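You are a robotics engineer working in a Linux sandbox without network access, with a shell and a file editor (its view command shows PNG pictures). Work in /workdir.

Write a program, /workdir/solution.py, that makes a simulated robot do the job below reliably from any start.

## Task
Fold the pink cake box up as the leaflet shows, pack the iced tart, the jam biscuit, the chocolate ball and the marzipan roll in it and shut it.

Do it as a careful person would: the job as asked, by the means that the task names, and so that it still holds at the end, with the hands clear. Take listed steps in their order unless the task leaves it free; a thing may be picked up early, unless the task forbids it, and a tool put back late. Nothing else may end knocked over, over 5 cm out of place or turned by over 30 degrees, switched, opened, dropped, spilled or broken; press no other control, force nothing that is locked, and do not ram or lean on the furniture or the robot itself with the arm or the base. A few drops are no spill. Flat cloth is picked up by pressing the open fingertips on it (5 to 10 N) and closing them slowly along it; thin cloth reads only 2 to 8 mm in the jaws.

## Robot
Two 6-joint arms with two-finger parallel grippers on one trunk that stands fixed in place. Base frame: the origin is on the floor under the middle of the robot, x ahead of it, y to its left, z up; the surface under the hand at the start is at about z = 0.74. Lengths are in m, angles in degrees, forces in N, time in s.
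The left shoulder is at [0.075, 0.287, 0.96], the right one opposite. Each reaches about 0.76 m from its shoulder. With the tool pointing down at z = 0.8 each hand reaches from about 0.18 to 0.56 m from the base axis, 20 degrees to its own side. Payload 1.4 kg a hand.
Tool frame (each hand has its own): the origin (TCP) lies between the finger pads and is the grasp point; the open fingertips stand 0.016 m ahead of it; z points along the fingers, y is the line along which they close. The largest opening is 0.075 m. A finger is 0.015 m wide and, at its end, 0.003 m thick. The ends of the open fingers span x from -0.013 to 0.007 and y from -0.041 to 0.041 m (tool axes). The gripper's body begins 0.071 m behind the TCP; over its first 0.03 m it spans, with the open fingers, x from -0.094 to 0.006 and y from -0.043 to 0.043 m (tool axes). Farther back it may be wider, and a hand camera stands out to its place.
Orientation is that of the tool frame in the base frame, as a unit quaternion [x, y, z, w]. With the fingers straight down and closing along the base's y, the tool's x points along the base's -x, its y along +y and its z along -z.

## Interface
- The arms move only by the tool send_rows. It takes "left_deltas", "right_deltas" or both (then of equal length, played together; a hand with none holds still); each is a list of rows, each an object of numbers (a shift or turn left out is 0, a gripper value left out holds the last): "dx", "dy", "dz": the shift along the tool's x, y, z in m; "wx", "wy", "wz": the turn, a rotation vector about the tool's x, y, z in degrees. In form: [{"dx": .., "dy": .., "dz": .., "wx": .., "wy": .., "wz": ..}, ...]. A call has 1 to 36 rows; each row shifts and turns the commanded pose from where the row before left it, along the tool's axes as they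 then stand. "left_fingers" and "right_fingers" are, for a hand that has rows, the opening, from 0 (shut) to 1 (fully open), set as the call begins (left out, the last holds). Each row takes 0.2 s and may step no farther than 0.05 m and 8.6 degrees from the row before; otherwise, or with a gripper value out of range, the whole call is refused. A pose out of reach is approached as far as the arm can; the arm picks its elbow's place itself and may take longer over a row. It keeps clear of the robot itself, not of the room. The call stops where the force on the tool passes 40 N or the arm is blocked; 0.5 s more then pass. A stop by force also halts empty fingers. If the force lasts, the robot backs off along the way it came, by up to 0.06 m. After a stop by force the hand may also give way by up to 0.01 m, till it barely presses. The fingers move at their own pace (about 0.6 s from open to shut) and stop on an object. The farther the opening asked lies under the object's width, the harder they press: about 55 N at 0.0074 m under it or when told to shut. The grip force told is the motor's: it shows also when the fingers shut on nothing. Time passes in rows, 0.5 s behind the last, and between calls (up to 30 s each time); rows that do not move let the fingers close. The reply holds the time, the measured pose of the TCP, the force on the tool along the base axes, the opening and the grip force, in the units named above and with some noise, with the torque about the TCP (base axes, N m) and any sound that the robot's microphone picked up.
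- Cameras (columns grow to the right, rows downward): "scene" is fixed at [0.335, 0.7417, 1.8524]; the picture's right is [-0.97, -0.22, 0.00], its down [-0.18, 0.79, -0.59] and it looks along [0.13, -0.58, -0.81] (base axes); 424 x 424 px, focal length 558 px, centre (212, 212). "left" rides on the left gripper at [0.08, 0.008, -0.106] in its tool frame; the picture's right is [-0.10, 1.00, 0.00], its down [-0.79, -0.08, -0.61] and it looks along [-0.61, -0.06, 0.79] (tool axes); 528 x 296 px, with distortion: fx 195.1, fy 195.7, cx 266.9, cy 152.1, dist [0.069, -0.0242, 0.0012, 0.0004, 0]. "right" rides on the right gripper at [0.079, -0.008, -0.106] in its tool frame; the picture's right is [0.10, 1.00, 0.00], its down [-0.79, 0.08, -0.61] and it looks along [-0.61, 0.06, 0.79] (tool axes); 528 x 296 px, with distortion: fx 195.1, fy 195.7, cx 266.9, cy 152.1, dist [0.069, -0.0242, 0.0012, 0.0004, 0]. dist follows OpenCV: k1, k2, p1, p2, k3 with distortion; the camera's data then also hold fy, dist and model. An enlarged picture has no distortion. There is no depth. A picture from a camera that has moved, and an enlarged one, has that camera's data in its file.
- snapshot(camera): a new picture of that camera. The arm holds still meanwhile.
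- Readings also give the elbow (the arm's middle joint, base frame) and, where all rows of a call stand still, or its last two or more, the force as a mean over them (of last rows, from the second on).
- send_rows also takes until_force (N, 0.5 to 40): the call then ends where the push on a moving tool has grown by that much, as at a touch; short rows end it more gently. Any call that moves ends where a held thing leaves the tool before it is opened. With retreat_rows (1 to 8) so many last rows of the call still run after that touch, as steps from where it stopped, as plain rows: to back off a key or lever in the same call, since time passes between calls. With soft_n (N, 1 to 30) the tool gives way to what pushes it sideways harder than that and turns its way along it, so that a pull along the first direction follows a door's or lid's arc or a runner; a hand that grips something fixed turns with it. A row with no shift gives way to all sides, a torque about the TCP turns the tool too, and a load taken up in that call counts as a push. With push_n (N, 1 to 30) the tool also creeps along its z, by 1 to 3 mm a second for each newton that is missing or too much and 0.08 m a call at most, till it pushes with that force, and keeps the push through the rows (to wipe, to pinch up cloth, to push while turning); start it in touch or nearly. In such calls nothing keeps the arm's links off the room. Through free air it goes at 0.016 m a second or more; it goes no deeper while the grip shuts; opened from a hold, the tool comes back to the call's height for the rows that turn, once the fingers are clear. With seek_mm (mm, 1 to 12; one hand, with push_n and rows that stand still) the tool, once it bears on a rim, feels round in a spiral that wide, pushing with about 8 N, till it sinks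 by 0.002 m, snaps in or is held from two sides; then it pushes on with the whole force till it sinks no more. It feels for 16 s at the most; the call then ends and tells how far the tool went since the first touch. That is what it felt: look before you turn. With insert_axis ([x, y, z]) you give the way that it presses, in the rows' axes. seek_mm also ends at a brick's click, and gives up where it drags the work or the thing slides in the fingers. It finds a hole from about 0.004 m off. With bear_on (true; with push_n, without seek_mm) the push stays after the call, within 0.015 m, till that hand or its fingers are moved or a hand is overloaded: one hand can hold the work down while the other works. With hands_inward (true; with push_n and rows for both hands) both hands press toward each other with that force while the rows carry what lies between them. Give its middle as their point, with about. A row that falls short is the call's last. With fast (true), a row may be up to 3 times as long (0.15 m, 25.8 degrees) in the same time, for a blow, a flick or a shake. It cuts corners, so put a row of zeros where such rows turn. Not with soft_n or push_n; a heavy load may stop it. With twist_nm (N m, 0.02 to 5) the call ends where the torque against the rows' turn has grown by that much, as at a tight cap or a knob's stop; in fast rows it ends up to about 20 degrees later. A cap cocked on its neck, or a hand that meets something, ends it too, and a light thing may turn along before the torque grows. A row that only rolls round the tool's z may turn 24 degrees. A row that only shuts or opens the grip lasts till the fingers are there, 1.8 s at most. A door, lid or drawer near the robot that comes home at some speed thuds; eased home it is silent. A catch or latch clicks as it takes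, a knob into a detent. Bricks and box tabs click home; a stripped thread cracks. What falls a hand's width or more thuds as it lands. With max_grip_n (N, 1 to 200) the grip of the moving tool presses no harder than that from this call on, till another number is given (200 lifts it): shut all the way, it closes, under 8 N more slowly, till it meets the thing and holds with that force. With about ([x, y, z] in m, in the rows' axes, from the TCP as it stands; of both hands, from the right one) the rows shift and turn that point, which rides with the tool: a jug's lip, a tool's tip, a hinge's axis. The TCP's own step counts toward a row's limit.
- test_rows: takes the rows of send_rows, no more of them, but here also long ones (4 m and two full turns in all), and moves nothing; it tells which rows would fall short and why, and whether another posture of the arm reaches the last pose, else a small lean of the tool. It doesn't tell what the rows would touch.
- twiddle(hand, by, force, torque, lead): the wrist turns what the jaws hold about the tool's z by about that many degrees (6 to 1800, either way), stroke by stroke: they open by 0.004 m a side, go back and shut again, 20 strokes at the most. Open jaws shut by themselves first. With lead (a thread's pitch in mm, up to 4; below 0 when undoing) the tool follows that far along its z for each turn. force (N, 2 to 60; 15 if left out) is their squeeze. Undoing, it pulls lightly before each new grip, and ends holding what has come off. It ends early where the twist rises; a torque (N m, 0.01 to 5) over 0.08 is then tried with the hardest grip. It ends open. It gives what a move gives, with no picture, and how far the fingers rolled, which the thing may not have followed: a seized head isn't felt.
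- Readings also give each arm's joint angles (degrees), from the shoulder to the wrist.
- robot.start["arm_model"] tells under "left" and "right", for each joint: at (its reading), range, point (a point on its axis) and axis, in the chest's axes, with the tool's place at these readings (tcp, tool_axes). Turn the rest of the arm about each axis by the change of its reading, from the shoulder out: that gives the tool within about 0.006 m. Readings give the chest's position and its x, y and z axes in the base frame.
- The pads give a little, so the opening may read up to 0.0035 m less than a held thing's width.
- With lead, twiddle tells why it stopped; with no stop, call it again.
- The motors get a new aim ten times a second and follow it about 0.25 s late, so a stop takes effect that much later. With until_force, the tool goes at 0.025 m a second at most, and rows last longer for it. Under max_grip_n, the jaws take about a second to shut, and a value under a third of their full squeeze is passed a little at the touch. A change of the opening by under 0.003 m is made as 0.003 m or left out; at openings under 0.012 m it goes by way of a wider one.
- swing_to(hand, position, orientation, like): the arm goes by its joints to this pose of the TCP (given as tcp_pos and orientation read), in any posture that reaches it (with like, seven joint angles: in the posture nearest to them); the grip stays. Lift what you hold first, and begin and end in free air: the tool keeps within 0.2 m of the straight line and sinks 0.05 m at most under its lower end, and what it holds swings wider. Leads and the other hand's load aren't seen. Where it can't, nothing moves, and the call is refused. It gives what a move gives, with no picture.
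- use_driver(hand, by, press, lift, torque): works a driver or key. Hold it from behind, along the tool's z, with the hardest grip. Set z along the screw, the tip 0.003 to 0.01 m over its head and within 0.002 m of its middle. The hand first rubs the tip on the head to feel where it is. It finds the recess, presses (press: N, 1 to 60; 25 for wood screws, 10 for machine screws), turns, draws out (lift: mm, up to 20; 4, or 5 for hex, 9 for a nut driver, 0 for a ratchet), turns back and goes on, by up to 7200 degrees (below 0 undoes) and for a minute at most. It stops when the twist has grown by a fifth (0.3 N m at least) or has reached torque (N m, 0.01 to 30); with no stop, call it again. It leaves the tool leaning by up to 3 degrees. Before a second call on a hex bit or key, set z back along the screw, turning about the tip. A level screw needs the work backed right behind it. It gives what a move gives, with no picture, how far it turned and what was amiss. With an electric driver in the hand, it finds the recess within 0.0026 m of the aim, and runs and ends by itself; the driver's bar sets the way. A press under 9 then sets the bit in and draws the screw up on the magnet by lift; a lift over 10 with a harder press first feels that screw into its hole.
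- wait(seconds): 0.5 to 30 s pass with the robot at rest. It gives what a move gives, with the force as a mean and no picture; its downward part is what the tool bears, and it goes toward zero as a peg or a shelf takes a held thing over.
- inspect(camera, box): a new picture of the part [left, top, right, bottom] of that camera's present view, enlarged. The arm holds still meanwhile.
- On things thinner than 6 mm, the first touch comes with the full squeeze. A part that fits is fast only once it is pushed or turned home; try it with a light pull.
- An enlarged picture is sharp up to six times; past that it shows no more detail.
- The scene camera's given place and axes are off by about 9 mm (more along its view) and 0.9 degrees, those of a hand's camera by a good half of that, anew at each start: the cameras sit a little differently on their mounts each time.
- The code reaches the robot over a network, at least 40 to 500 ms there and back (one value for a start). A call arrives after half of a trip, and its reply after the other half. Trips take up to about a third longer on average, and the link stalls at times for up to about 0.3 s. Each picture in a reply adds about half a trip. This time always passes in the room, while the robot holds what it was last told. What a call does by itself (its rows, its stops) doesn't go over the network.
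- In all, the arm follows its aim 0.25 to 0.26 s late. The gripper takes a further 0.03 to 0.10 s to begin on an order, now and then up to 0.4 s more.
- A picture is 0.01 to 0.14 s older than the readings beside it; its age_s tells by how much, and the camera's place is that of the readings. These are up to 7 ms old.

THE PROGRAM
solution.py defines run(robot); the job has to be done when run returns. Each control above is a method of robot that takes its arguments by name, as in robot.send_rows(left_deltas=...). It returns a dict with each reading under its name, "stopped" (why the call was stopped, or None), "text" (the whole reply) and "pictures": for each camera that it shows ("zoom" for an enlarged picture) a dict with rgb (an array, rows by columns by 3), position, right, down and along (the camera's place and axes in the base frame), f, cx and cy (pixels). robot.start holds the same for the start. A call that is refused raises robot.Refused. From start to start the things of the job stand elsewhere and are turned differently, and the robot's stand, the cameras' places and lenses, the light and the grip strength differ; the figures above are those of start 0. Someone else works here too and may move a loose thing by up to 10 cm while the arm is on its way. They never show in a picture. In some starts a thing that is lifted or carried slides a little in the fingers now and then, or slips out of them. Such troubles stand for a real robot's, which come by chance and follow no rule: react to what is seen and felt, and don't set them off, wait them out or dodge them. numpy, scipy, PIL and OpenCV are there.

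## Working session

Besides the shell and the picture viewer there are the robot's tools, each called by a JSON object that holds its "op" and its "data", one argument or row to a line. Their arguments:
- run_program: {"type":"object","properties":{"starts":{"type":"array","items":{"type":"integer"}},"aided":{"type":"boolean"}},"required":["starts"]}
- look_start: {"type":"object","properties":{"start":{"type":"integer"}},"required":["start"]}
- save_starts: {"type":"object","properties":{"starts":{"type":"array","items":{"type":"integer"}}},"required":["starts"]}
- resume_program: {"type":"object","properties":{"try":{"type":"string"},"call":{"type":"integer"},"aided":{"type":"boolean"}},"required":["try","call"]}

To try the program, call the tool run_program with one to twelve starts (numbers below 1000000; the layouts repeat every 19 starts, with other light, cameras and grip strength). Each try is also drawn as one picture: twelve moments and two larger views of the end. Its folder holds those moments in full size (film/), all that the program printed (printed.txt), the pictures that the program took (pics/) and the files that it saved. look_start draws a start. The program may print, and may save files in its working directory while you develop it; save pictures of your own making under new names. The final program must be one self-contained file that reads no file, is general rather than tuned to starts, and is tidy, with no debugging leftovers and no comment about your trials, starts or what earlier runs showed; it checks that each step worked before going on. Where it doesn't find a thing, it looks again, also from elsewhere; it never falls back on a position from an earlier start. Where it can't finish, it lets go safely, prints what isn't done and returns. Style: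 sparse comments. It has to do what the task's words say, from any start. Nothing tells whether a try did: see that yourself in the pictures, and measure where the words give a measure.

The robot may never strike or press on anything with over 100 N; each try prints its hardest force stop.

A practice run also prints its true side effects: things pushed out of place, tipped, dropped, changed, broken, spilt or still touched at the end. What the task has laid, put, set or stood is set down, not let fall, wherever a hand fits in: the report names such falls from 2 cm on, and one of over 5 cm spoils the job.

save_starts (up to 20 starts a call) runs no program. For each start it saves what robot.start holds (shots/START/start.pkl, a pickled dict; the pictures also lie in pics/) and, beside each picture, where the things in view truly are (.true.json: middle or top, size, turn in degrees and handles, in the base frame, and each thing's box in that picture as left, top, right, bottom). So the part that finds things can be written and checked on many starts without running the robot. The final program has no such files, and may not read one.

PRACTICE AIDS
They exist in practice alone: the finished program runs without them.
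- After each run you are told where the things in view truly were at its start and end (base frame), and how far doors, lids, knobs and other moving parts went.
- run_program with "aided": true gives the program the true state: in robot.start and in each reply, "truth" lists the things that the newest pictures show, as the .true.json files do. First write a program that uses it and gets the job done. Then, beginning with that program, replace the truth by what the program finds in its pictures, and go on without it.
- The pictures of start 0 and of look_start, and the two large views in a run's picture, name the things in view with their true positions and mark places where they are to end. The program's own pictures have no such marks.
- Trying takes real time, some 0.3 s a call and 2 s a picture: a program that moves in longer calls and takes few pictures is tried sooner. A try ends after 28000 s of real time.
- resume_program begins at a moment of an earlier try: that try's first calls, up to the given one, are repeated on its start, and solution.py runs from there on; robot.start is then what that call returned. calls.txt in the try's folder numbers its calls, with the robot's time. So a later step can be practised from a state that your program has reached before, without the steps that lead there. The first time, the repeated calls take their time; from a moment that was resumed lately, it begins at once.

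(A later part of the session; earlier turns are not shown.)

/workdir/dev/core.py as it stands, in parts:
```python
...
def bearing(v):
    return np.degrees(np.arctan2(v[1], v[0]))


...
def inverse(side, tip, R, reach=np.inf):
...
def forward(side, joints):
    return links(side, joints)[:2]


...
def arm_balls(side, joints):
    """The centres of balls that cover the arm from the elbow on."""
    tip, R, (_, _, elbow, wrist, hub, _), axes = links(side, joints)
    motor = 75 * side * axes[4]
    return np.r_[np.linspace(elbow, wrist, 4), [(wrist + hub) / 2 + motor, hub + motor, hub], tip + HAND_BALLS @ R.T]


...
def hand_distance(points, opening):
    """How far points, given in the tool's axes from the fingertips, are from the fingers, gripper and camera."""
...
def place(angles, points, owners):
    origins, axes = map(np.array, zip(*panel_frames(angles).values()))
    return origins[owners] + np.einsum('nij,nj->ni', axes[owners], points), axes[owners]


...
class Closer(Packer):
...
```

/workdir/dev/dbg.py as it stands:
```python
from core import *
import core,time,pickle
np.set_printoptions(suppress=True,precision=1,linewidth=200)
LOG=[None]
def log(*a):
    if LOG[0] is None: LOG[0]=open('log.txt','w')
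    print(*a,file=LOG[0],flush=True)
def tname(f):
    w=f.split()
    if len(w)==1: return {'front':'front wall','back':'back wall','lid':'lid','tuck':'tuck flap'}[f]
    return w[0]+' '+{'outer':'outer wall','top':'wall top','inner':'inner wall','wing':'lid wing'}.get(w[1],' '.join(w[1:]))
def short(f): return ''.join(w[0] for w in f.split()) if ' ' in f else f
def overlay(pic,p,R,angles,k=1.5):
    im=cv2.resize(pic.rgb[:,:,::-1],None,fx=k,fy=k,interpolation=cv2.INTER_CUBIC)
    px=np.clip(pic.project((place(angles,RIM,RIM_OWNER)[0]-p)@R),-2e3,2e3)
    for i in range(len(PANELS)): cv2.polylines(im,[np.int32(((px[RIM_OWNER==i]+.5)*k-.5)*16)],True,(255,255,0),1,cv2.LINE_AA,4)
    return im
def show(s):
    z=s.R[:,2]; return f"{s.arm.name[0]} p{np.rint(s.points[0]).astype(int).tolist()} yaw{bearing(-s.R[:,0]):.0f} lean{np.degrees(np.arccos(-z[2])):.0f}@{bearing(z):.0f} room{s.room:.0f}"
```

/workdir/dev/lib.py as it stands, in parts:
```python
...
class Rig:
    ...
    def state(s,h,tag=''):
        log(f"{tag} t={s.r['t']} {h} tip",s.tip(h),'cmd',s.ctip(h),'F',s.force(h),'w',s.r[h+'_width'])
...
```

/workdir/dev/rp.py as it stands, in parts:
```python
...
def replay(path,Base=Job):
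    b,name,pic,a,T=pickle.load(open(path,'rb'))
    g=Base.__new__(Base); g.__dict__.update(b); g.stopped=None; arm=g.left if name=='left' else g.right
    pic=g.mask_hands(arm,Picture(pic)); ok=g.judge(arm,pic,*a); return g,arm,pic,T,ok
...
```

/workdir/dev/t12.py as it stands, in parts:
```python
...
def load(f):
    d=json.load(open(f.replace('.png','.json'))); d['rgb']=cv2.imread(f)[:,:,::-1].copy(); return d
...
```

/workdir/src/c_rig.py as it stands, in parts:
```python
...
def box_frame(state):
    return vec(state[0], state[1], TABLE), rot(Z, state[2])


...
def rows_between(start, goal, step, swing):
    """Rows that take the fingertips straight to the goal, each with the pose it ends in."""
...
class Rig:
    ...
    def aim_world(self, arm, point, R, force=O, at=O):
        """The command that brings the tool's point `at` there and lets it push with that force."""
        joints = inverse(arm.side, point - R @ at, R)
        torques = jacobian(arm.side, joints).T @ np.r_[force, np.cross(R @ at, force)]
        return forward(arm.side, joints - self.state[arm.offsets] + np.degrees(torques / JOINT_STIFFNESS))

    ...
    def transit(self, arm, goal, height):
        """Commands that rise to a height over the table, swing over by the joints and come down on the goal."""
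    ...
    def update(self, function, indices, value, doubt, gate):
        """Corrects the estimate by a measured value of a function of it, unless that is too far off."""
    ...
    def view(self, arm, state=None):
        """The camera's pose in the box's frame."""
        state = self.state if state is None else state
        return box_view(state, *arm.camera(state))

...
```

```bash
cd /workdir; cat src/g_shut.py; cat mk.py; cat drv.py; cat sm.sh lf.sh
```

```text
# ---------------------------------------------------------------- the lid

SIDE_CLAMP = 'lid', vec(168, 72, 0), astride(-Y, X, -30)
FORK = 'lid', vec(201, -5, 7), astride(-X, -Y, -45)
TUCK_POSE, LID_POSE, SHUT_POSE = vec(338, 142, 12), vec(358, 140, 11), vec(420, 130, 22)


class Closer(Packer):
    def frame(self, flap, angle):
        return panel_frames(self.angles({flap: angle}))[flap]

    def in_box(self, arm):
        return self.where(arm), box_frame(self.state)[1].T @ self.pose(arm)[1]

    def other(self, arm):
        return self.left if arm is self.right else self.right

    def bend_wing(self, arm, R, turning, top):
        """Takes a wing round with the shut fingers, pushing as hard as it takes while the hand that holds the lid
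        pushes back. Returns the angle reached and a function that gives both hands' commands for other angles."""
        wing, inward, holder = arm.name + ' wing', -arm.side * Y, self.other(arm)

        def pose(angle):
            (o, F), Q = self.frame(wing, angle), rot(Z, turning * angle / top) @ R
            along = F.T @ Q[:, 2]
            behind = 4 - 12 * min(0, along[2]) / max(along @ inward, 0.45)
            return o + F @ vec(180, 113 * arm.side, -behind), Q

        def commands(angle, share, grip):
            (point, Q), force = pose(angle), share * self.frame(wing, angle)[1] @ push
            return {arm: [self.aim(arm, point, Q, force)],
                    holder: [self.aim(holder, point, grip[1], -force - 1.5 * Z, grip[1].T @ (point - grip[0]))]}

        start = min(self.angle(wing), 80) - 14
        tip, Q = pose(start)
        self.hover(arm, tip - 60 * Q[:, 2], Q)
        self.note('hover', arm)
        tip, Q = pose(start)
        self.go(arm, (tip - 50 * Q[:, 2], Q), opening=0, pause=1)
        self.go(arm, (tip, Q), step=12)
        grip, goal, push, lag = self.in_box(holder), start + 14, O, 0
        for _ in range(14):
            step = min(top - goal, np.clip((24 if goal < 85 else 15) - lag, 0, 24))
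            push = push + 2 * Z * np.clip(90 - goal, 0, step) / 90
            goal += step
            self.run(commands(goal, 1, grip), step=10)
            origin, H = self.in_box(holder)
            finger = grip[0] + grip[1] @ H.T @ (self.where(arm) - origin)
            miss = self.frame(wing, goal)[1].T @ (pose(goal)[0] - finger)
            lag = np.degrees(miss[2] / 33)
            self.note(f'goal {goal:.0f} lag {lag:.0f} dr {miss @ inward:.0f} push {push}', arm)
            if goal - lag > top - 4 or push[2] > 5:
                break
            push = push + 0.08 * (miss[2] * Z + (miss @ inward) * inward)
        return goal - lag, commands

    def fold_right_wing(self, top=148):
        arm = self.right
        angle, commands = self.bend_wing(arm, hand(45, heading(60), 65), -30, top)
        self.wait(6)
        self.note('held', arm)
        grip = self.held(*SIDE_CLAMP)
        for back, share in ((top - 20, 0.4), (top - 45, 0.1), (65, 0)):
            self.run(commands(back, share, grip))
        self.withdraw(arm, 60)
        self.move(arm, opening=75)
        self.loosen(5, 3)
        self.expect('lid', self.angle('lid'), 3)
        self.expect('right wing', 0.634 * angle - 5, 4)
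        self.look(arm)
        self.note('rest', arm)

    def crease_left_wing(self, top=92):
        """Takes the wing's first spring out in a grip; pushed instead, it would turn the box in the fork."""
        arm, A = self.left, astride(-Y, -X, -40)
        at = lambda angle, out=0: self.held('left wing', vec(175, 108, 0) - out * A[:, 2], A, {'left wing': angle})
        self.hover(arm, *at(self.angle('left wing'), 80))
        start = self.angle('left wing')
        self.go(arm, at(start, 60), opening=45)
        self.go(arm, at(start), step=15)
        self.move(arm, opening=0)
        self.note('gripped', arm)
        self.check_grip(arm, 'left wing')
        self.go(arm, *map(at, np.linspace(start, top, 8)), step=10)
        self.note('over', arm)
        self.wait(5)
        self.go(arm, at(75), at(55))
        self.move(arm, opening=25)
        self.go(arm, at(55, 60))
        self.move(arm, opening=75)
        self.expect('left wing', sprung(top), 6)
        self.loosen(4, 4)
        self.look(arm)
        self.note('rest', arm)

    def guide_left_wing(self):
        """Holds the wing in while the other hand lowers the lid, until the wall has taken it."""
        arm = self.left
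        _, commands = self.bend_wing(arm, hand(90, heading(-75), 50), 0, 106)
        paths = {arm: [], self.right: []}
        for lid in np.linspace(self.angle('lid'), 54, 16):
            self.expect('lid', lid, 3)
            for each, command in commands(106, 1, self.held(*FORK)).items():
                paths[each] += command
        self.run(paths, pause=1)
        self.note('guided', arm)
        self.withdraw(arm, 50)
        self.loosen(5, 4)
        self.peer(arm, vec(-10, 80, 190), hand(0, X, 5), 'left wing', (88, 55, 20), 3)
        self.note('checked', arm)
        return self.angle('left wing') > 76

    def lower_lid(self):
        for _ in range(3):
            if self.angle('left wing') < 40:
                self.crease_left_wing()
            if self.guide_left_wing():
                self.steer_lid(self.right, FORK, 58, SHUT_POSE)
                self.right.trim()
                self.note('lowered', self.right)
                return
            self.steer_lid(self.right, FORK, -3, LID_POSE)
        raise Failure('the left wing does not go inside the wall')

    def crease_tuck(self, top=105):
        """Bends the tuck over in a firm grip while the other hand takes the lid back."""
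        arm, grip = self.right, ('tuck', vec(249, -48, 0), astride(-X, -Y, -60))
        self.hover(arm, vec(20, -150, 160), hand(45, heading(60), 60))
        self.note('hover', arm)
        tip, R = self.held(*grip)
        self.go(arm, (tip - 75 * R[:, 2], R))
        self.go(arm, (tip, R), opening=50, step=15)
        self.move(arm, opening=0, max_grip_n=200)
        self.note('gripped', arm)
        start = self.angle('lid'), self.angle('tuck')

        def swing(first, last, count):
            shapes = [{'lid': lid, 'tuck': tuck} for lid, tuck in np.linspace(first, last, count)]
            self.run({arm: [self.aim(arm, *self.held(*grip, shape)) for shape in shapes],
                      self.left: [self.aim(self.left, *self.held(*SIDE_CLAMP, shape), -1.5 * Z) for shape in shapes]})

        swing(start, (-20, top), 20)
        self.note('swung', arm)
        self.wait(6)
        self.note('held', arm)
        swing((-20, top), (-5, 60), 8)
        self.move(arm, opening=40)
        self.withdraw(arm, 70)
        self.move(arm, opening=75)
        self.loosen(5, 3)
        self.expect('lid', -5, 3)
        self.expect('tuck', 60, 4)
        self.note('rest', arm)

    def fork(self, out=0, up=0):
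        """The pose astride the lid and the folded tuck; the hand doesn't follow a lid that is nearly shut."""
        F = self.frame('lid', min(self.angle('lid'), 58))[1]
        return self.on('lid', FORK[1]) + F @ vec(out, 0, -up), F @ FORK[2]

    def fork_tuck(self):
        """Comes down on the tuck with one finger while the other passes behind the lid; the tuck's spring is the grip."""
        arm = self.right
        self.hover(arm, *self.fork(88))
        self.note('hover', arm)
        along = -self.frame('lid', self.angle('lid'))[1][:, 0]
        self.go(arm, self.fork(48), opening=40, step=15, pause=1)
        self.note('above', arm)
        for out, force in ((33, 1.5), (18, 2.5), (3, 2.5)):
            self.go(arm, self.fork(out), force=force * along, step=8)
            self.note(f'down {out}', arm)
        self.go(arm, self.fork(), force=1.5 * along, opening=17, max_grip_n=200, pause=3)
        self.expect('tuck', 150, 4)
        self.note('squeezed', arm)

    def steer_lid(self, arm, grip, lid, goal):
        """Takes the box to a pose and its lid to an angle with the hand that holds the lid."""
        start, path = np.r_[self.state[BOX], self.angle('lid')], []
        for share in np.linspace(0, 1, 5):
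            *self.state[BOX], angle = start + share * (np.r_[goal, lid] - start)
            path.append(self.aim(arm, *self.held(*grip, {'lid': angle}), -1.5 * Z))
        self.move(arm, *path, step=12, swing=5, pause=1)
        self.expect('lid', lid, 4)
        self.loosen(8, 3)

    def clamp_lid(self):
        arm = self.left
        outside = lambda d: self.held('lid', SIDE_CLAMP[1] + d * vec(0.15, 1, 0) + 6 * Z, SIDE_CLAMP[2])
        self.loosen(5, 4)
        self.peer(arm, vec(20, 110, 170), hand(0, X, 30))
        self.hover(arm, *outside(85))
        self.note('hover', arm)
        self.go(arm, outside(50), outside(0), step=15)
        self.go(arm, self.held(*SIDE_CLAMP), opening=0, pause=3)
        self.expect('left wing', 0, 1)
        self.note('clamped', arm)

    def shut_lid(self):
        arm, R = self.left, hand(-45, heading(-60), 22)
        on_lid = lambda angle, gap=0: (self.on('lid', vec(182, 55, -CARD - gap), {'lid': angle}), R)
        self.hover(arm, on_lid(60)[0] + 60 * Z, R)
        self.note('hover', arm)
        angle = 162 - self.angle('back')
        self.expect('lid', angle, 2)
        self.run({arm: [self.aim(arm, *on_lid(angle, 35))], self.right: [self.aim(self.right, *self.fork(), -Z)]}, openings={arm: 0}, step=10, pause=1)
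        self.note('low', self.right)
        self.go(arm, on_lid(angle), force=-2 * Z, step=10)
        self.note('on lid', arm)
        self.go(self.right, self.fork(2, 5), opening=27, pause=1)
        self.note('opened', self.right)
        for out in (12, 24, 40):
            self.expect('lid', angle + out / 8, 2)
            self.run({arm: [self.aim(arm, *on_lid(angle + out / 8), -2 * Z)], self.right: [self.aim(self.right, *self.fork(out, 5))]}, step=8)
            self.note(f'out {out}', self.right)
        self.go(self.right, self.fork(55, 35))
        self.note('right off', self.right)
        self.go(arm, on_lid(85), force=-2 * Z, step=6)
        self.note('85', arm)
        self.go(arm, on_lid(90), force=-6 * Z, step=6)
        self.note('90', arm)
        self.wait(8)
        self.note('held', arm)
        self.go(arm, on_lid(90), on_lid(85), on_lid(70), on_lid(50), step=6)
        self.note('up', arm)
        for flap, angle in (('lid', 91), ('tuck', 95), ('left wing', 89), ('right wing', 89)):
            self.expect(flap, angle, 2)

    def crease_lid(self):
        self.clamp_lid()
        self.steer_lid(self.left, SIDE_CLAMP, -5, TUCK_POSE)
        if self.angle('tuck') < 45:
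            self.crease_tuck()
        if self.angle('right wing') < 70:
            self.fold_right_wing()

    def hand_over_lid(self):
        self.steer_lid(self.left, SIDE_CLAMP, 15, self.state[BOX].copy())
        self.fork_tuck()
        self.move(self.left, opening=40)
        self.withdraw(self.left, 90)
        self.expect('left wing', 10, 8)
        self.steer_lid(self.right, FORK, -3, LID_POSE)

    def close_lid(self):
        self.lower_lid()
        self.shut_lid()
        self.withdraw(self.left)
        self.peer(self.left, vec(0, 170, 130), hand(-90, heading(-90), 42), 'lid', (91, 75, 55))
        self.note('end', self.left)
        self.check_fold('lid', 84)

    def shut(self):
        if self.angle('lid') < 84:
            self.crease_lid()
            self.hand_over_lid()
            self.close_lid()
"""builds the self-contained program from src without the notes"""
import glob,re,sys
s=''.join(open(f).read() for f in sorted(glob.glob('/workdir/src/*.py')))
s=s.replace("    def note(self, *a):\n        pass\n\n","").replace("self.best = best =","best =")
s=''.join(l for l in s.splitlines(True) if not re.match(r'\s*self\.note\(',l))
compile(s,'solution.py','exec'); open(sys.argv[1] if len(sys.argv)>1 else '/workdir/solution.py','w').write(s)
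import sys; sys.path.insert(0,'/workdir/dev')
from harness import *
@guard
def run(robot): drive(robot)
#!/bin/bash
# short summary of the runs with a number
for d in /workdir/runs/$1_*; do echo "=== $(basename $d): $(grep '== ck' $d/log.txt | tail -1) $(grep -h FAILED $d/printed.txt)"; grep -e '  #' -e 'ok=False' -e 'Failure' -e 'Error' -e 'iced  ' -e RETRY -e '  F ' $d/log.txt | grep -v -e 'click' -e 'raise ' | cut -c1-${2:-170} | head -${3:-8}; grep ' end l' $d/log.txt | cut -d'|' -f2-; done
#!/bin/bash
# log of a run from a pattern on, without the walls' angles
sed -n "/${2:-.}/,\$p" /workdir/runs/$1/log.txt | sed -E 's/(front|[lr][fb]e|[lr][oti])=[-0-9]*\([-0-9]*\) //g' | grep -v -e '^  File' -e '^    [a-z~^]' -e Traceback | tr -s ' ' | cut -c1-${3:-170}
```

```bash
cd /workdir; cat dev/harness.py; ./lf.sh 085_start5 'ck fold_left_side' 200 | head -120
```

```text
from dbg import *
import traceback,os,copy
class Wrap:
    def __init__(s,robot): s._r=robot; s.start=robot.start; s.Refused=robot.Refused; s.n=0; s.truth={}; s.seen=[]; s.t=0; s.lastpics={}; s.eat(robot.start)
    def eat(s,r):
        if 'truth' in r:
            s.seen=[t['name'].replace('pink cake box ','') for t in r['truth']]
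            for n,t in zip(s.seen,r['truth']): s.truth[n]=t
        if 'right' in r.get('pictures',{}): s.lastpic=r['pictures']['right']
        s.lastpics.update(r.get('pictures',{}))
        if 'left_ft_force' in r: s.F={k:np.linalg.norm(r[k+'_ft_force']) for k in('left','right')}
        s.t=r.get('t',s.t); s.reply=r; return r
    def __getattr__(s,k):
        f=getattr(s._r,k)
        def g(**kw):
            s.n+=1; r=s.eat(f(**kw))
            if k not in('snapshot','inspect'):
                ex=[l[:210] for l in r['text'].split('\n') if not l.startswith(('left_','right_','t:','chest','left joints','right joints','stops so','stopped: None','stopped: no'))]
                if max(s.F.values())>28: log('  F',s.n,{k[0]:np.round(r[k+'_ft_force']).astype(int).tolist() for k in s.F if s.F[k]>28},[f.name for f in traceback.extract_stack()[-6:-2] if f.name not in('move','go','run')][-1:])
                if ex: log('  #',s.n,ex,*([repr(r['stopped'])[:60]] if r['stopped'] else []))
            return r
        return g
def dev(Base):
    class Dev(Base):
        verbose=True
        def note(s,tag,arm=None,at=O):
            if not s.verbose: return
            r=s.robot
            if arm is not None and r.truth and s.last!=r.n: r.snapshot(camera=arm.name)
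            a=' '.join(f"{short(f)}={r.truth[tname(f)]['now']:.0f}({s.angle(f):.0f})" for f in FLAPS if tname(f) in r.seen and (abs(r.truth[tname(f)]['now'])>2 or abs(s.angle(f))>2) and not (abs(s.angle(f)-89)<2.5 and abs(r.truth[tname(f)]['now']-89.5)<3))
            b=r.truth.get('pink cake box')
            log(f'{r.n} {r.t:.0f}s {tag}',*([arm.name[0],s.where(arm,at),'f',s.push(arm),f'w{arm.width:.0f}',*(['e',arm.strain()] if s.errs else [])] if arm else []),*[f'F{k[0]}{v:.0f}' for k,v in r.F.items() if v>26],'|',a,'|',*([np.array([b['centre'][0]*1e3,b['centre'][1]*1e3,wrap(b['yaw']+90)]).astype(int),f"tilt{b['tilt']}"*(b['tilt']>0)] if b else []),np.rint(s.state[BOX]).astype(int))
        last=-1; errs=False; clicks=0
        def judge(s,arm,pic,*a):
            p0=s.where(arm); before=copy.deepcopy({k:v for k,v in s.__dict__.items() if k in('state','covariance','left','right','arms','fixed')})
            t0=time.process_time(); ok=Base.judge(s,arm,pic,*a); r=s.robot; s.last=r.n; d=np.linalg.norm(s.where(arm)-p0); b=s.best
            T={f:r.truth[tname(f)]['now'] for f in FLAPS if tname(f) in r.seen}
            off=[f"{short(f)}={T[f]:.0f}({s.angle(f):.0f})" for f in T if abs(T[f]-s.angle(f))>7]
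            if not ok or d>10 or b.inliers<45 or b.spill>0.015 or b.surprise>30 or off: log(f'  look#{r.n} {arm.name[0]} ok={ok} shift {d:.0f} n{b.inliers} sp{b.spill:.3f} bare{b.bare:.2f} su{b.surprise:.0f} {time.process_time()-t0:.1f}s',*off)
            os.makedirs('ov',exist_ok=True); cv2.imwrite(f'ov/{r.n:03d}.jpg',overlay(pic,*s.view(arm,b.state),b.state[ANGLES]))
            pickle.dump((before,arm.name,r.lastpics[arm.name],a,T),open(f'ov/{r.n:03d}.pkl','wb'))
            return ok
        def snapshot(s,arm):
            s.pic=Base.snapshot(s,arm)
            if arm is s.right and s.step=='pack':
                T=s.robot.truth; s.shots.append(dict(n=s.robot.n,known=dict(s.cakes),state=s.state[:3].copy(),data=s.robot.lastpic,cam=arm.camera(s.state),pose=s.pose(arm),w=arm.width,truth={n:T[n] for n in CAKES if n in s.robot.seen},by=traceback.extract_stack()[-2].name))
                pickle.dump(s.shots,open('cakes.pkl','wb'))
            return s.pic
        step=None
        def ck(s,name):
            s.__dict__.pop("note",None)
            d={k:v for k,v in s.__dict__.items() if k not in('robot','pic','sight','shots','best')}
            pickle.dump((d,s.robot.n,s.robot.truth),open(f'ck_{name}.pkl','wb')); log(f'== ck {name} call {s.robot.n} t {s.robot.t}')
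        def film(s,size=450,p=None):
            c=s.scene0; d=(box_frame(s.state)[0]+[0,0,50] if p is None else p)-c.position; u,v=c.project(d@c.axes); r=c.focal[0]*size/2/(d@c.axes[:,2])
            u,v=np.clip([u,v],r,424-r); z=s.robot.inspect(camera='scene',box=[float(x) for x in(u-r,v-r,u+r,v+r)])['pictures']['zoom']
            os.makedirs('ov',exist_ok=True); cv2.imwrite(f'ov/{s.robot.n:03d}z.jpg',z['rgb'][:,:,::-1])
        def zoom(s,arm,at=O,r=45):
            p,A=arm.camera_mount(s.state); u,v=s.pic0.project((at-p)@A)
            u,v=np.clip(u,r,528-r),np.clip(v,r,296-r); z=s.robot.inspect(camera=arm.name,box=[float(x) for x in(u-r,v-r,u+r,v+r)])['pictures']['zoom']
            os.makedirs('ov',exist_ok=True); cv2.imwrite(f'ov/{s.robot.n:03d}h.jpg',z['rgb'][:,:,::-1])
        def peek(s,arm,point,r=30,flat=None):
            p,A=s.view(arm); u,v=s.pic0.project((point-p)@A)
            u,v=np.clip(u,r,528-r),np.clip(v,r,296-r); z=s.robot.inspect(camera=arm.name,box=[float(x) for x in(u-r,v-r,u+r,v+r)])['pictures']['zoom']
            os.makedirs('ov',exist_ok=True); cv2.imwrite(f'ov/{s.robot.n:03d}p.jpg',z['rgb'][:,:,::-1])
            if flat:
                zp=Picture(z); wide=s.pic; A2=A@(wide.axes.T@zp.axes); k=12
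                gu,gv=np.meshgrid(np.arange(-flat*k,flat*k)/k,np.arange(-15*k,15*k)/k)
                P=np.stack([point[0]+gu,point[1]-gv,0*gu+point[2]],-1); px=zp.project((P-p)@A2).astype(np.float32)
                im=cv2.remap(z['rgb'][:,:,::-1],px[...,0],px[...,1],cv2.INTER_LINEAR)
                for m in range(-14,15,2): cv2.line(im,(0,(15-m)*k),(10+10*(m%10==0),(15-m)*k),(255,0,0))
                for m in range(-flat,flat,2): cv2.line(im,((flat+m)*k,0),((flat+m)*k,10+10*(m%10==0)),(255,0,0))
                cv2.imwrite(f'ov/{s.robot.n:03d}f.jpg',im)
        pic0=Picture(pickle.load(open('/workdir/shots/0/start.pkl','rb'))['pictures']['left'])
    def make(robot,ck=None):
        w=Wrap(robot)
        if ck is None:
            g=Dev(w); g.scene0=Picture(robot.start['pictures']['scene']); return g
        g=Dev.__new__(Dev); d,w.n,w.truth=pickle.load(open(ck,'rb')); g.__dict__.update(d); g.robot=w
        for a in g.arms:
            if not hasattr(a,'adrift'): a.adrift=False
        return g
    return make
def guard(f):
    def run(robot):
        try: f(robot)
        except Exception: log(traceback.format_exc()[-700:])
    return run
NAMES=[s[0].__name__ for s in STEPS]
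def drive(robot,ck=None,until=None,cls=None):
    g=dev(cls or Closer)(robot,ck); g.shots=[]
    if ck is None: g.park(g.right)
    name=ck and os.path.basename(ck)[3:-4]
    first=0 if ck is None else NAMES.index({'find_blank':'survey','set_box':'fold_left_side'}.get(name,name))+1
    if not hasattr(g,'packed'): g.cakes,g.packed,g.places,g.surveys={},[],[],0
    for step,(_,_,flaps) in zip(NAMES[first:],STEPS[first:]):
        g.step=step
        def logged(g):
            try: getattr(g,step)()
            except Exception as e:
                log('RETRY',g.robot.n,repr(e),[f.name for f in traceback.extract_tb(e.__traceback__)][1:]); g.film(); raise
        try: attempt(g,logged,flaps)
        except Exception:
            log(traceback.format_exc()[-300:]); print('FAILED in',step); g.film(); break
        if step=='pack' and g.robot.truth:
            T=g.robot.truth; b=T['pink cake box']; B=rot(Z,b['yaw']+90)
            log('  ',*[f"{n[:5]} {(np.array(T[n]['centre'])-b['centre'])*1e3@B} t{T[n]['tilt']}" for n in CAKES])
        g.ck(step)
        if step==until: return g
    g.clear_hands()
    return g
== ck fold_left_side call 397 t 789.6
 look#400 l ok=True shift 4 n336 sp0.010 bare0.05 su19 0.1s lw=9(16)
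 look#407 l ok=True shift 3 n360 sp0.000 bare0.03 su4 0.1s lw=9(17)
407 806s set l [-34.5 86.9 115.5] f [-0. -0. -0.] w75 | lid=-43(-42) lw=9(17) | [324 141 39] [333 141 38]
412 826s iced tart plan [ 12. 24. -30. 38.] | lid=-43(-42) lw=9(17) | [324 141 39] [333 141 38]
414 831s saw 0.73 [-1.4 -2.3 0. ] None | lid=-43(-42) lw=9(17) | [324 141 39] [333 141 38]
416 833s saw 0.74 [-0.7 0. 0. ] None | lid=-43(-42) lw=9(17) | [324 141 39] [333 141 38]
418 839s touch -8.7 | lid=-43(-42) lw=9(17) | [324 141 39] [333 141 38]
419 842s before [-2.1 0.1 -6. ] | lid=-43(-42) lw=9(17) | [324 141 39] [333 141 38]
420 846s offset 1.7 -0.4 -5.3 | lid=-43(-42) lw=9(17) | [324 141 39] [333 141 38]
421 846s grip [ 3.7 -0. 4.1] r [-156.8 -532.4 9.3] f [ 0. -0.2 -0.5] w43 | lid=-43(-42) lw=9(17) | [324 141 39] [333 141 38]
429 862s down r [ 27. -34.2 2.6] f [ 0.3 -0. -0.9] w43 | lid=-43(-41) | [324 141 39] [333 141 38]
433 868s saw 0.90 [-0.8 0.7 0. ] None | lid=-43(-41) | [324 141 39] [333 141 38]
433 868s jam biscuit plan [13. 20. 0. 48.] | lid=-43(-41) | [324 141 39] [333 141 38]
435 874s saw 0.69 [-2.3 0. 0. ] None | lid=-43(-41) lw=9(13) | [324 141 39] [333 141 38]
437 876s saw 0.60 [-3. 1.5 0. ] None | lid=-43(-41) lw=9(13) | [324 141 39] [333 141 38]
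439 882s touch -6.9 | lid=-43(-41) lw=9(13) | [324 141 39] [333 141 38]
440 885s before [-1.2 -2.6 -4.4] | lid=-43(-41) lw=9(13) | [324 141 39] [334 141 38]
441 889s offset 1.9 -2.2 -4.5 | lid=-43(-41) lw=9(13) | [324 141 39] [334 141 38]
442 889s grip [3.3 0. 3.6] r [-120.8 -436.3 8.5] f [ 0. 0.1 -0.3] w40 | lid=-43(-41) lw=9(13) | [324 141 39] [334 141 38]
450 904s down r [-19.2 25.1 5.5] f [ 0.6 0.3 -2. ] w40 | | [324 141 39] [334 140 38]
454 910s saw 0.63 [9. 9.8 0. ] None | lid=-43(-40) | [324 141 39] [334 140 38]
454 910s chocolate ball plan [12. 28. 0. 48.] | lid=-43(-40) | [324 141 39] [334 140 38]
456 917s saw 0.80 [ 5.3 -3. 0. ] None | lid=-43(-40) lw=9(13) | [324 141 39] [334 140 38]
458 919s saw 0.81 [-0.7 -0.8 0. ] None | lid=-43(-40) lw=9(13) | [324 141 39] [334 140 38]
460 925s touch -7.3 | lid=-43(-40) lw=9(13) | [324 141 39] [334 140 38]
461 929s before [-0.9 0. -5.6] | lid=-43(-40) lw=9(13) | [324 141 39] [333 140 38]
462 933s offset 1.7 -0.1 -4.2 | lid=-43(-40) lw=9(13) | [324 141 39] [333 140 38]
463 933s grip [3.5 0. 2.9] r [ -56.7 -581.1 8.2] f [-0.3 0.3 0.3] w34 | lid=-43(-40) lw=9(13) | [324 141 39] [333 140 38]
 look#466 r ok=True shift 7 n31 sp0.009 bare0.25 su10 1.1s
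471 950s down r [29.8 44.6 8.6] f [ 1.1 0.6 -2.7] w34 | lid=-42(-40) lw=9(13) | [321 147 47] [333 140 38]
473 954s down r [26.2 37. 8.4] f [ 0.7 0.4 -2.3] w34 | lid=-42(-40) | [321 147 47] [333 140 38]
475 959s down r [23.1 32.1 7.5] f [ 0.4 0.3 -2. ] w34 | lid=-42(-40) | [321 147 47] [333 140 38]
479 966s saw 0.49 [16.4 20.2 0. ] None | lid=-42(-40) lw=9(13) | [321 147 47] [333 140 38]
479 966s marzipan roll plan [ 12. 24. 16. 128.] | lid=-42(-40) lw=9(13) | [321 147 47] [333 140 38]
481 972s saw 0.67 [13.5 -6. 0. ] 15.0 | lid=-42(-40) lw=9(13) | [321 147 47] [333 140 38]
483 974s saw 0.65 [ 0.7 -1.5 0. ] 15.0 | lid=-42(-40) lw=9(13) | [321 147 47] [333 140 38]
485 981s touch -4.0 | lid=-42(-40) lw=9(13) | [321 147 47] [333 140 38]
486 984s before [-0.6 0.7 -3.9] | lid=-42(-40) lw=9(13) | [321 147 47] [333 140 38]
487 988s offset -0.0 0.9 -3.9 | lid=-42(-40) lw=9(13) | [321 147 47] [333 140 38]
488 988s grip [ 1.5 -0. 3.6] r [ -14. -501.5 7.9] f [ 0.8 -0.5 -0.8] w22 | lid=-42(-40) lw=9(13) | [321 147 47] [333 140 38]
 look#491 r ok=True shift 9 n82 sp0.025 bare0.13 su22 1.0s
496 1004s down r [-23.4 -39.5 3.4] f [ 0.4 0.2 -1.5] w22 | back=89(86) | [321 147 47] [333 139 38]
500 1010s saw 0.65 [-3. 3. 0.] 126.5 | back=89(86) lid=-42(-39) | [320 145 45] [333 139 38]
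 iced [ 26.2 -34.6 13. ] t0 jam b [-19.8 24. 13. ] t0 choco [27.6 30.4 16. ] t0 marzi [-22.6 -35.4 13. ] t0
== ck pack call 501 t 1016.5
503 1023s hover l [ 99.6 152.8 105.9] f [ 0. -0. -0.] w75 | back=89(86) lid=-42(-38) lw=9(14) | [320 145 45] [332 141 38]
506 1028s clamped l [ 99. 70.2 103.6] f [ 3.1 -2.5 -4.5] w1 | back=89(86) lid=-42(-38) | [317 144 42] tilt3 [332 141 38]
 look#509 r ok=False shift 0 n116 sp0.134 bare0.01 su43 0.9s lid=35(-5)
RETRY 509 Failure('the box does not look as it should') ['shut', 'crease_lid', 'crease_tuck', 'hover', 'peer', 'confirm']
520 1058s found l [ 42.4 11.8 205.6] f [-0. -0. 0.] w75 | back=89(83) lid=-5(0) lw=9(8) | [312 164 5] [316 157 3]
522 1073s hover l [ 62.2 157.2 118.3] f [ 0. -0. 0.] w75 | back=89(85) lid=-5(-1) lw=9(6) | [312 164 5] [318 160 3]
525 1078s clamped l [ 68.2 72.4 111.6] f [ 0.5 -0.5 -0.2] w1 | back=89(85) lid=-3(-1) | [316 165 3] [318 160 3]
528 1085s hover r [ 17.1 -148.9 162.9] f [-0. -0. 0.] w75 | back=89(86) lid=-8(-6) | [334 148 13] [346 144 10]
532 1091s gripped r [ 83.6 -48.3 189. ] f [0.7 0.9 0.1] w1 | back=89(86) lid=-8(-6) | [335 148 13] [346 144 10]
534 1097s swung r [ 86.7 -54.7 165.8] f [ 1.2 2.6 -0.5] w1 | back=89(86) lid=-19(-6) tuck=105(-1) | [340 147 12] tilt3 [346 144 10]
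536 1104s held r [ 86.7 -54.8 165.8] f [ 1.3 2.7 -0.6] w1 | back=89(86) lid=-19(-6) tuck=105(-1) | [340 147 12] tilt2 [346 144 10]
541 1112s rest r [ 33. -114.9 205.3] f [ 1.4 1.9 -1.4] w75 | back=89(86) lid=-8(-5) tuck=62(60) | [341 147 12] [346 144 10]
543 1117s hover r [ 69.9 -150.4 143. ] f [ 0. 0. -0.] w75 | back=89(86) lid=-8(-6) tuck=62(60) | [341 147 12] [350 139 10]
547 1122s goal 23 lag 4 dr 2 push [0. 0. 0.5] r [ 68.1 -115.2 122. ] f [-0. 1. -0.7] w0 | lid=-8(-6) tuck=62(60) lw=3(0) rw=11(-0) | [337 149 9] [350 139 10]
549 1124s goal 44 lag 9 dr 2 push [0. 0.1 1.2] r [ 55.5 -112.8 123.4] f [ 0.8 3.6 -2. ] w0 | lid=-8(-6) tuck=62(60) lw=4(0) rw=26(-0) | [336 150 8] [350 139 10]
551 1126s goal 59 lag -5 dr 2 push [0. 0.3 1.9] r [ 44.5 -100.6 124.8] f [ 1.8 3.6 -1.6] w0 | lid=-8(-6) tuck=62(60) lw=3(0) rw=51(-0) | [337 149 9] [350 139 10]
553 1128s goal 83 lag 6 dr -4 push [0. 0.4 2.2] r [ 44.4 -93.7 126.7] f [ 2.4 4.7 -2.2] w0 | lid=-7(-6) tuck=62(60) lw=3(0) rw=66(-0) | [337 149 9] [350 139 10]
555 1130s goal 100 lag 6 dr -7 push [0. 0.1 2.7] r [ 44. -85.9 127.2] f [ 3.4 5.8 -2.9] w0 | lid=-7(-6) tuck=62(60) lw=2(0) rw=93(-0) | [337 149 9] [350 139 10]
557 1132s goal 109 lag -13 dr 2 push [ 0. -0.5 2.9] r [ 40.2 -69.1 133.1] f [ 2.8 4. -2.3] w0 | lid=-7(-6) tuck=62(60) lw=2(0) rw=131(-0) | [336 149 9] [350 139 10]
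559 1134s goal 133 lag -17 dr -0 push [ 0. -0.3 2.4] r [ 48.3 -59.3 133.2] f [ 3.7 2.3 -2.2] w0 | lid=-8(-6) tuck=62(60) rw=155(-0) | [335 146 10] [350 139 10]
561 1141s held r [ 48.2 -58.9 133.5] f [ 3.6 2.3 -2.2] w0 | lid=-8(-6) tuck=62(60) rw=156(-0) | [335 146 11] [350 139 10]
567 1148s rest r [ 3. -136.8 151.1] f [ 0. 0. -0.] w75 | back=89(86) lid=-7(-7) tuck=61(61) | [344 141 11] tilt2 [358 135 9]
 look#570 r ok=True shift 17 n114 sp0.000 bare0.01 su17 0.1s
 look#572 r ok=True shift 1 n117 sp0.000 bare0.01 su2 0.1s lid=11(18)
572 1157s hover r [ 21.7 -3.4 225.5] f [ 0. 0. -0.] w75 | back=89(83) lid=11(18) tuck=61(59) | [352 137 10] [363 120 6]
574 1160s above r [ 29. -5.1 185.6] f [-0.6 -0.4 0.6] w40 | back=89(83) lid=11(18) tuck=61(59) | [352 137 10] [363 120 6]
576 1162s down 33 r [ 33.5 -6. 170. ] f [-0.5 -0.8 -0.6] w40 | back=89(83) lid=11(18) tuck=78(59) | [352 137 10] [363 120 6]
578 1164s down 18 r [ 32. -8. 152.] f [ 0.2 -0.4 -1.5] w40 | back=89(83) lid=11(18) tuck=111(59) | [353 136 10] [363 120 6]
580 1166s down 3 r [ 30.7 -9.8 131.5] f [ 0.5 -0.4 -0.7] w40 | back=89(83) lid=11(18) tuck=131(59) | [354 136 11] [363 120 6]
582 1168s squeezed r [ 35.3 -9.1 133.1] f [ 0.2 -0.3 -0.6] w17 | back=89(83) lid=11(18) tuck=153(150) | [352 137 9] [363 120 6]
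 look#587 l ok=True shift 13 n414 sp0.000 bare0.12 su41 0.8s lw=9(-1)
591 1188s gripped l [ 50.9 108. 116.9] f [-0.3 0.3 0.7] w1 | lid=6(4) tuck=150(148) rw=92(92) | [358 151 12] [364 150 11]
593 1192s over l [ 23.1 80.2 113.8] f [ 3.3 0.3 -2.9] w1 | lid=5(4) tuck=150(148) lw=94(-1) rw=92(92) | [357 154 9] [364 150 11]
599 1206s rest l [-10.8 124.9 157.9] f [ 0. -0. -0.] w75 | lid=5(5) tuck=150(148) lw=54(54) rw=92(94) | [357 153 10] [365 147 10]
601 1212s hover l [ 19.1 151.9 151.3] f [ 0. -0. -0.] w75 | lid=5(4) tuck=150(148) lw=54(55) rw=92(94) | [357 153 10] [366 146 10]
605 1218s goal 78 lag -2 dr -2 push [0. 0. 0.5] l [ 25.6 91.7 121.9] f [-0.3 -0.2 -0.1] w0 | lid=4(4) tuck=150(148) lw=73(55) rw=92(94) | [357 153 10] [366 146 10]
607 1220s goal 102 lag -4 dr -1 push [0. 0.2 0.7] l [ 23.8 78.7 122.3] f [-0.4 -0.3 -0.4] w0 | lid=4(4) tuck=150(148) lw=98(55) rw=92(94) | [357 153 10] [366 146 10]
609 1225s guided l [-15.7 77.7 68.6] f [ 0.7 -1. -0.1] w0 | lid=54(54) tuck=154(148) lw=105(55) rw=92(94) | [359 152 10] [366 146 10]
612 1232s checked l [-12.5 79.2 190.5] f [0. 0. 0.] w75 | lid=54(54) tuck=154(148) rw=92(94) | [358 153 10] [367 145 9]
614 1236s lowered r [-30. -3.6 88. ] f [ 0. 0. -0.] w17 | lid=57(58) tuck=155(148) rw=92(94) | [400 147 26] [420 130 22]
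 look#616 l ok=True shift 12 n183 sp0.000 bare0.04 su10 0.1s tuck=155(148)
616 1238s hover l [ 2.3 46.4 150.1] f [-0. -0. -0.] w75 | back=92(94) lid=57(55) tuck=155(148) rw=92(94) | [400 147 26] [413 135 25]
618 1241s low r [-34.1 -7.5 70.3] f [ 0.7 0.7 -1.1] w17 | lid=71(68) tuck=153(148) rw=92(94) | [401 147 26] [413 135 25]
620 1244s on lid l [-15.7 59.5 74. ] f [-0.2 -0.2 -1. ] w0 | lid=73(68) tuck=152(148) rw=92(94) | [401 147 26] [413 135 25]
622 1246s opened r [-37. -10.6 68.6] f [ 2.5 2. -0.6] w27 | lid=73(68) tuck=135(148) rw=92(94) | [404 149 28] [413 135 25]
624 1248s out 12 r [-47.1 -10.6 66.8] f [0.2 0.4 1.4] w27 | lid=74(70) tuck=118(148) rw=92(94) | [405 149 29] [413 135 25]
626 1250s out 24 r [-55.4 -10.7 75.5] f [0.7 1. 0.4] w27 | lid=76(71) tuck=100(148) rw=92(94) | [405 149 29] [413 135 25]
628 1252s out 40 r [-69.1 -11.3 81.9] f [1.2 1.4 0.2] w27 | lid=78(73) tuck=99(148) rw=92(94) | [405 149 29] [413 135 25]
630 1254s right off r [-67.8 -11.3 115.3] f [1.1 1.5 0.1] w27 | back=92(94) lid=78(73) tuck=99(148) rw=92(94) | [405 149 29] [413 135 25]
632 1256s 85 l [-17.2 58.6 55.1] f [-0.2 -0.3 -2. ] w0 | back=92(94) lid=88(73) tuck=95(148) | [405 149 29] [413 135 25]
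634 1258s 90 l [-17.9 59.5 50.1] f [-0.6 -1.1 -7.3] w0 | back=92(94) lid=91(73) tuck=94(148) | [405 149 29] [413 135 25]
636 1268s held l [-17.9 59.3 50.2] f [-0.7 -0.9 -7.1] w0 | back=92(94) lid=91(73) tuck=94(148) | [405 149 29] [413 135 25]
638 1273s up l [-1.5 54.7 97.6] f [-0.1 -0.2 -0.6] w0 | back=91(94) lid=91(73) tuck=94(148) rw=92(94) | [405 149 29] [413 135 25]
641 1279s end l [ 6.3 165.9 132.4] f [ 0. -0. -0.] w75 | tuck=94(95) | [405 149 29] [410 136 26]
== ck shut call 641 t 1278.6
```

```bash
cd /workdir; ls runs/085_start5 runs/085_start5/pics | head -30; sed -n 462,470p runs/085_start5/calls.txt | cut -c1-400; python3 - <<'E'
import pickle,numpy as np
S=pickle.load(open('/workdir/runs/085_start5/cakes.pkl','rb')) if 0 else None
E
cat dev/rp.py; grep -v '^ ' runs/085_start5/printed.txt | head
```

```text
runs/085_start5:
cakes.pkl
calls.txt
ck_fold_back.pkl
ck_fold_front.pkl
ck_fold_left_ears.pkl
ck_fold_left_side.pkl
ck_fold_right_side.pkl
ck_pack.pkl
ck_shut.pkl
ck_survey.pkl
film
film.png
log.txt
ov
pics
printed.txt
solution.py

runs/085_start5/pics:
000_left.json
000_left.png
000_right.json
000_right.png
000_scene.json
000_scene.png
003_scene.json
003_scene.png
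004_left.json
004_left.png
462 932.9 s send_rows
463 933.2 s snapshot
464 934.9 s send_rows
465 941.8 s send_rows
466 942.2 s snapshot
467 944.8 s send_rows
468 946.9 s send_rows
469 947.2 s snapshot
470 950.0 s send_rows
from harness import *
import sys
def replay(path,Base=Job):
    b,name,pic,a,T=pickle.load(open(path,'rb'))
    g=Base.__new__(Base); g.__dict__.update(b); g.stopped=None; arm=g.left if name=='left' else g.right
    pic=g.mask_hands(arm,Picture(pic)); ok=g.judge(arm,pic,*a); return g,arm,pic,T,ok
if __name__=='__main__':
    ims=[]
    for p in sys.argv[1:]:
        g,arm,pic,T,ok=replay(p); b=g.best; print(p,ok,b[:5])
        im=overlay(pic,*g.view(arm,b.state),b.state[ANGLES]); m=pic.rgb[:,:,::-1].copy()//2; m[pic.pink]=(255,0,255)
        sil=pic.silhouette(*g.view(arm,b.state),b.state[ANGLES])>0; m[pic.pink&~sil]=(0,255,255)
        m[(pic.hidden>0)&~pic.pink,1]+=60; ims.append(np.hstack([cv2.resize(im,(660,370)),cv2.resize(m,(660,370))]))
    cv2.imwrite('/workdir/m.png',np.vstack(ims))
Once more, as the blank does not slide into place.
Once more, as the box does not look as it should.
```

View /workdir/m.png

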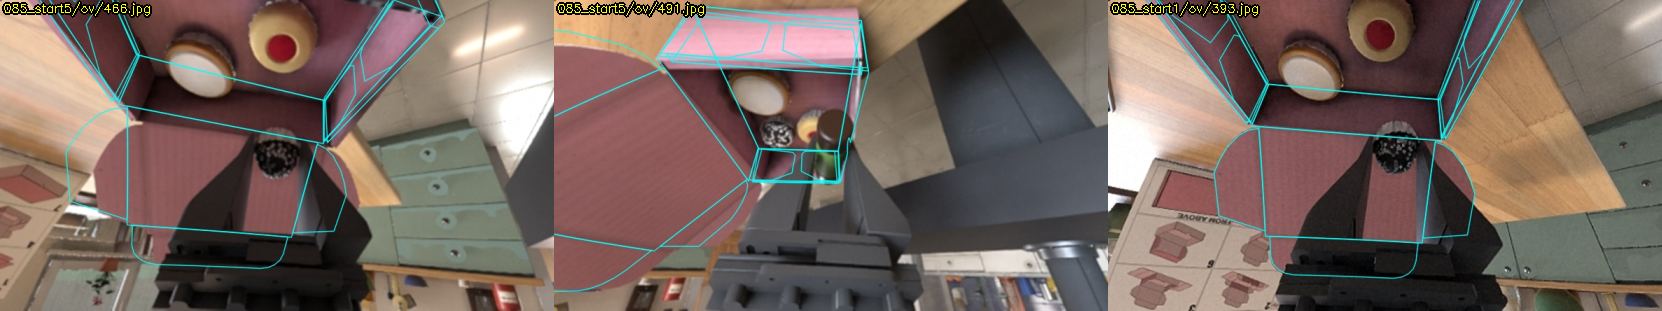

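```bash
cd /workdir/dev; cat > c10.py <<'E'
from harness import *
import sys
run,n=sys.argv[1],int(sys.argv[2])
S=pickle.load(open(f'/workdir/runs/{run}/cakes.pkl','rb'))
b,name,pic,a,T=pickle.load(open(f'/workdir/runs/{run}/ov/{n:03d}.pkl','rb'))
g=Closer.__new__(Closer); g.__dict__.update(b); arm=g.right
prev=[s for s in S if s['n']<n][-1]; print(prev['n'],prev['pose'][0],prev['by'])
goal=arm.command; print('goal',goal[0])
tip,R=prev['pose']
arm.command=g.aim_world(arm,vec(*tip[:2],TRAY+30),R)
path=g.transit(arm,goal,CARRY_HEIGHT)
o,B=box_frame(g.state)
pts=np.r_[g.rim(),place(g.state[ANGLES],FACE,FACE_OWNER)[0]]; own=np.r_[RIM_OWNER,FACE_OWNER]; card=o+pts@B.T
last=arm.command
for p in path:
    for _,(t,R) in rows_between(last,p,25,7):
        j=inverse(-1,t,R)+g.state[arm.offsets]; t2,R2=forward(-1,j)
        d=hand_distance((card-t2)@R2,40); c=np.linalg.norm(card-(t2+10*Z),axis=1)-22
        bd=cdist(arm_balls(-1,j),card)-BALL_RADII[:,None]
        print(np.rint((t2-o)@B),'yaw %.0f'%bearing(-R2[:,0]),'hand %.0f %s'%(d.min(),list(PANELS)[own[d.argmin()]]),'cake %.0f %s'%(c.min(),list(PANELS)[own[c.argmin()]]),'balls %.0f'%bd.min())
    last=p
E
python3 c10.py 085_start5 466
```

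```text
458 [ 637.2 -351.5  799.7] recheck
goal [316.5 196.7 826.1]
[ -63. -575.   57.] yaw 0 hand 321 right outer cake 454 right wing balls 407
[ -63. -575.   80.] yaw 0 hand 327 right outer cake 453 right wing balls 409
[ -47. -555.   80.] yaw 2 hand 313 right outer cake 430 right wing balls 386
[ -32. -535.   81.] yaw 4 hand 298 right outer cake 406 right wing balls 362
[ -17. -516.   81.] yaw 5 hand 283 right outer cake 383 right wing balls 339
[  -5. -494.   81.] yaw 7 hand 268 right outer cake 359 right wing balls 316
[   8. -473.   81.] yaw 9 hand 250 right outer cake 336 right wing balls 292
[  20. -451.   81.] yaw 11 hand 233 right outer cake 312 right wing balls 269
[  30. -429.   82.] yaw 12 hand 216 right outer cake 288 right wing balls 245
[  40. -406.   82.] yaw 14 hand 198 right outer cake 264 right wing balls 222
[  49. -383.   82.] yaw 16 hand 183 right outer cake 239 right wing balls 198
[  56. -360.   82.] yaw 18 hand 168 right outer cake 215 right wing balls 174
[  62. -336.   82.] yaw 20 hand 152 right outer cake 191 right wing balls 151
[  69. -312.   83.] yaw 21 hand 135 right wing cake 166 right wing balls 127
[  72. -288.   83.] yaw 23 hand 112 right wing cake 142 right wing balls 104
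[  76. -264.   83.] yaw 25 hand 88 right wing cake 117 right wing balls 82
[  79. -240.   83.] yaw 27 hand 64 right wing cake 93 right wing balls 62
[  79. -215.   83.] yaw 28 hand 45 right wing cake 69 right wing balls 46
[  80. -191.   84.] yaw 30 hand 43 right wing cake 45 right wing balls 30
[  80. -166.   84.] yaw 32 hand 18 right wing cake 21 right wing balls 11
[  77. -142.   84.] yaw 34 hand 6 right wing cake 2 right wing balls 9
[  74. -118.   84.] yaw 36 hand 9 right wing cake -4 right wing balls 13
[ 72. -94.  84.] yaw 37 hand 11 right wing cake -1 right wing balls 15
[ 66. -71.  85.] yaw 39 hand 15 right wing cake 4 lid balls 20
[ 60. -47.  85.] yaw 41 hand 19 lid cake 8 lid balls 24
[ 54. -24.  85.] yaw 43 hand 25 lid cake 14 lid balls 28
[45. -1. 85.] yaw 44 hand 28 lid cake 19 lid balls 33
[36. 21. 85.] yaw 46 hand 34 lid cake 26 lid balls 40
[28. 43. 86.] yaw 48 hand 30 left top cake 32 lid balls 36
```

```bash
cd /workdir/dev; cat > c11.py <<'E'
from harness import *
import sys
from rp import replay
ims=[]
for p in sys.argv[1:]:
    g,arm,pic,T,ok=replay('/workdir/runs/'+p+'.pkl',Closer); b=g.best; print(p,ok,np.round(b[:5],3),b.state[:3].round(1))
    ims.append(cv2.resize(overlay(pic,*g.view(arm,b.state),b.state[ANGLES]),(660,370)))
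cv2.imwrite('/workdir/m.png',np.hstack(ims))
E
python3 c11.py 085_start5/ov/466 085_start5/ov/491; grep -h 'look#' ../runs/085_*/log.txt | awk '{for(i=1;i<=NF;i++) if($i ~ /^bare/){b=substr($i,5); if(b>0.1) print}}' | cut -c1-120 | head -40
```

```text
  look#393 r ok=True shift 7 n132 sp0.016 bare0.14 su11 0.8s
  look#493 l ok=True shift 11 n322 sp0.000 bare0.10 su11 0.1s
  look#520 l ok=True shift 3 n373 sp0.000 bare0.25 su3 0.2s tuck=158(150)
  look#446 r ok=True shift 5 n118 sp0.003 bare0.11 su6 0.1s lw=14(22)
  look#542 l ok=True shift 21 n408 sp0.002 bare0.17 su6 0.1s lw=11(3)
  look#558 l ok=True shift 8 n211 sp0.000 bare0.21 su8 0.1s rw=86(93)
  look#441 r ok=True shift 7 n125 sp0.019 bare0.10 su6 1.0s
  look#526 r ok=True shift 11 n142 sp0.000 bare0.28 su4 0.1s
  look#541 l ok=True shift 23 n315 sp0.000 bare0.16 su16 0.1s tuck=158(150)
  look#543 l ok=True shift 3 n348 sp0.000 bare0.13 su8 0.1s tuck=158(150)
  look#555 l ok=True shift 6 n270 sp0.000 bare0.24 su2 0.1s tuck=157(150)
  look#557 l ok=True shift 3 n215 sp0.000 bare0.19 su4 0.1s tuck=157(150)
  look#570 l ok=True shift 2 n347 sp0.000 bare0.22 su3 0.2s tuck=158(150)
  look#431 r ok=True shift 1 n133 sp0.000 bare0.11 su1 0.1s lw=12(20)
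  look#527 l ok=True shift 17 n240 sp0.000 bare0.12 su8 0.1s
  look#554 l ok=True shift 3 n357 sp0.000 bare0.19 su4 0.2s tuck=160(150)
  look#375 r ok=True shift 7 n164 sp0.000 bare0.11 su40 0.7s
  look#400 r ok=True shift 6 n119 sp0.014 bare0.13 su12 0.1s lw=9(30)
  look#433 l ok=True shift 4 n311 sp0.000 bare0.28 su4 0.1s lw=9(29)
  look#439 r ok=True shift 11 n209 sp0.000 bare0.10 su5 0.1s
  look#496 l ok=True shift 14 n275 sp0.000 bare0.14 su7 0.1s
  look#430 r ok=True shift 8 n128 sp0.000 bare0.17 su10 0.1s lw=10(20)
  look#530 l ok=True shift 14 n323 sp0.000 bare0.14 su9 0.1s
  look#555 l ok=True shift 11 n377 sp0.000 bare0.17 su7 0.2s
  look#497 l ok=True shift 18 n279 sp0.000 bare0.13 su10 0.1s
  look#423 r ok=True shift 2 n173 sp0.018 bare0.14 su3 1.0s
  look#444 r ok=True shift 3 n122 sp0.018 bare0.15 su2 0.8s
  look#484 r ok=True shift 15 n199 sp0.000 bare0.10 su5 0.1s
  look#543 l ok=True shift 12 n286 sp0.000 bare0.19 su3 0.1s
  look#466 r ok=True shift 7 n31 sp0.009 bare0.25 su10 1.1s
  look#491 r ok=True shift 9 n82 sp0.025 bare0.13 su22 1.0s
  look#587 l ok=True shift 13 n414 sp0.000 bare0.12 su41 0.8s lw=9(-1)
  look#410 r ok=True shift 5 n111 sp0.024 bare0.10 su3 0.9s
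  look#506 l ok=True shift 12 n271 sp0.000 bare0.22 su8 0.1s
  look#437 r ok=True shift 3 n123 sp0.001 bare0.13 su1 0.1s lw=10(18)
  look#547 l ok=True shift 7 n271 sp0.000 bare0.15 su5 0.1s rw=86(94)
  look#549 l ok=True shift 2 n172 sp0.000 bare0.18 su8 0.1s rw=86(94)Traceback (most recent call last):
  File "/workdir/dev/c11.py", line 3, in <module>
    from rp import replay
  File "/workdir/dev/rp.py", line 3, in <module>
    def replay(path,Base=Job):
                         ^^^
NameError: name 'Job' is not defined
```

```bash
cd /workdir/dev; sed -i 's/Base=Job/Base=Closer/' rp.py; python3 c11.py 085_start5/ov/466 085_start5/ov/491 085_start5/ov/587
```

```text
085_start5/ov/466 True [1255.8   31.     0.     0.3    9.8] [333.5 139.9  38. ]
085_start5/ov/491 True [1706.1   82.     0.     0.1   22.4] [333.3 139.4  37.9]
085_start5/ov/587 True [623.5 414.    0.    0.1  41.3] [363.9 149.6  11.3]
```

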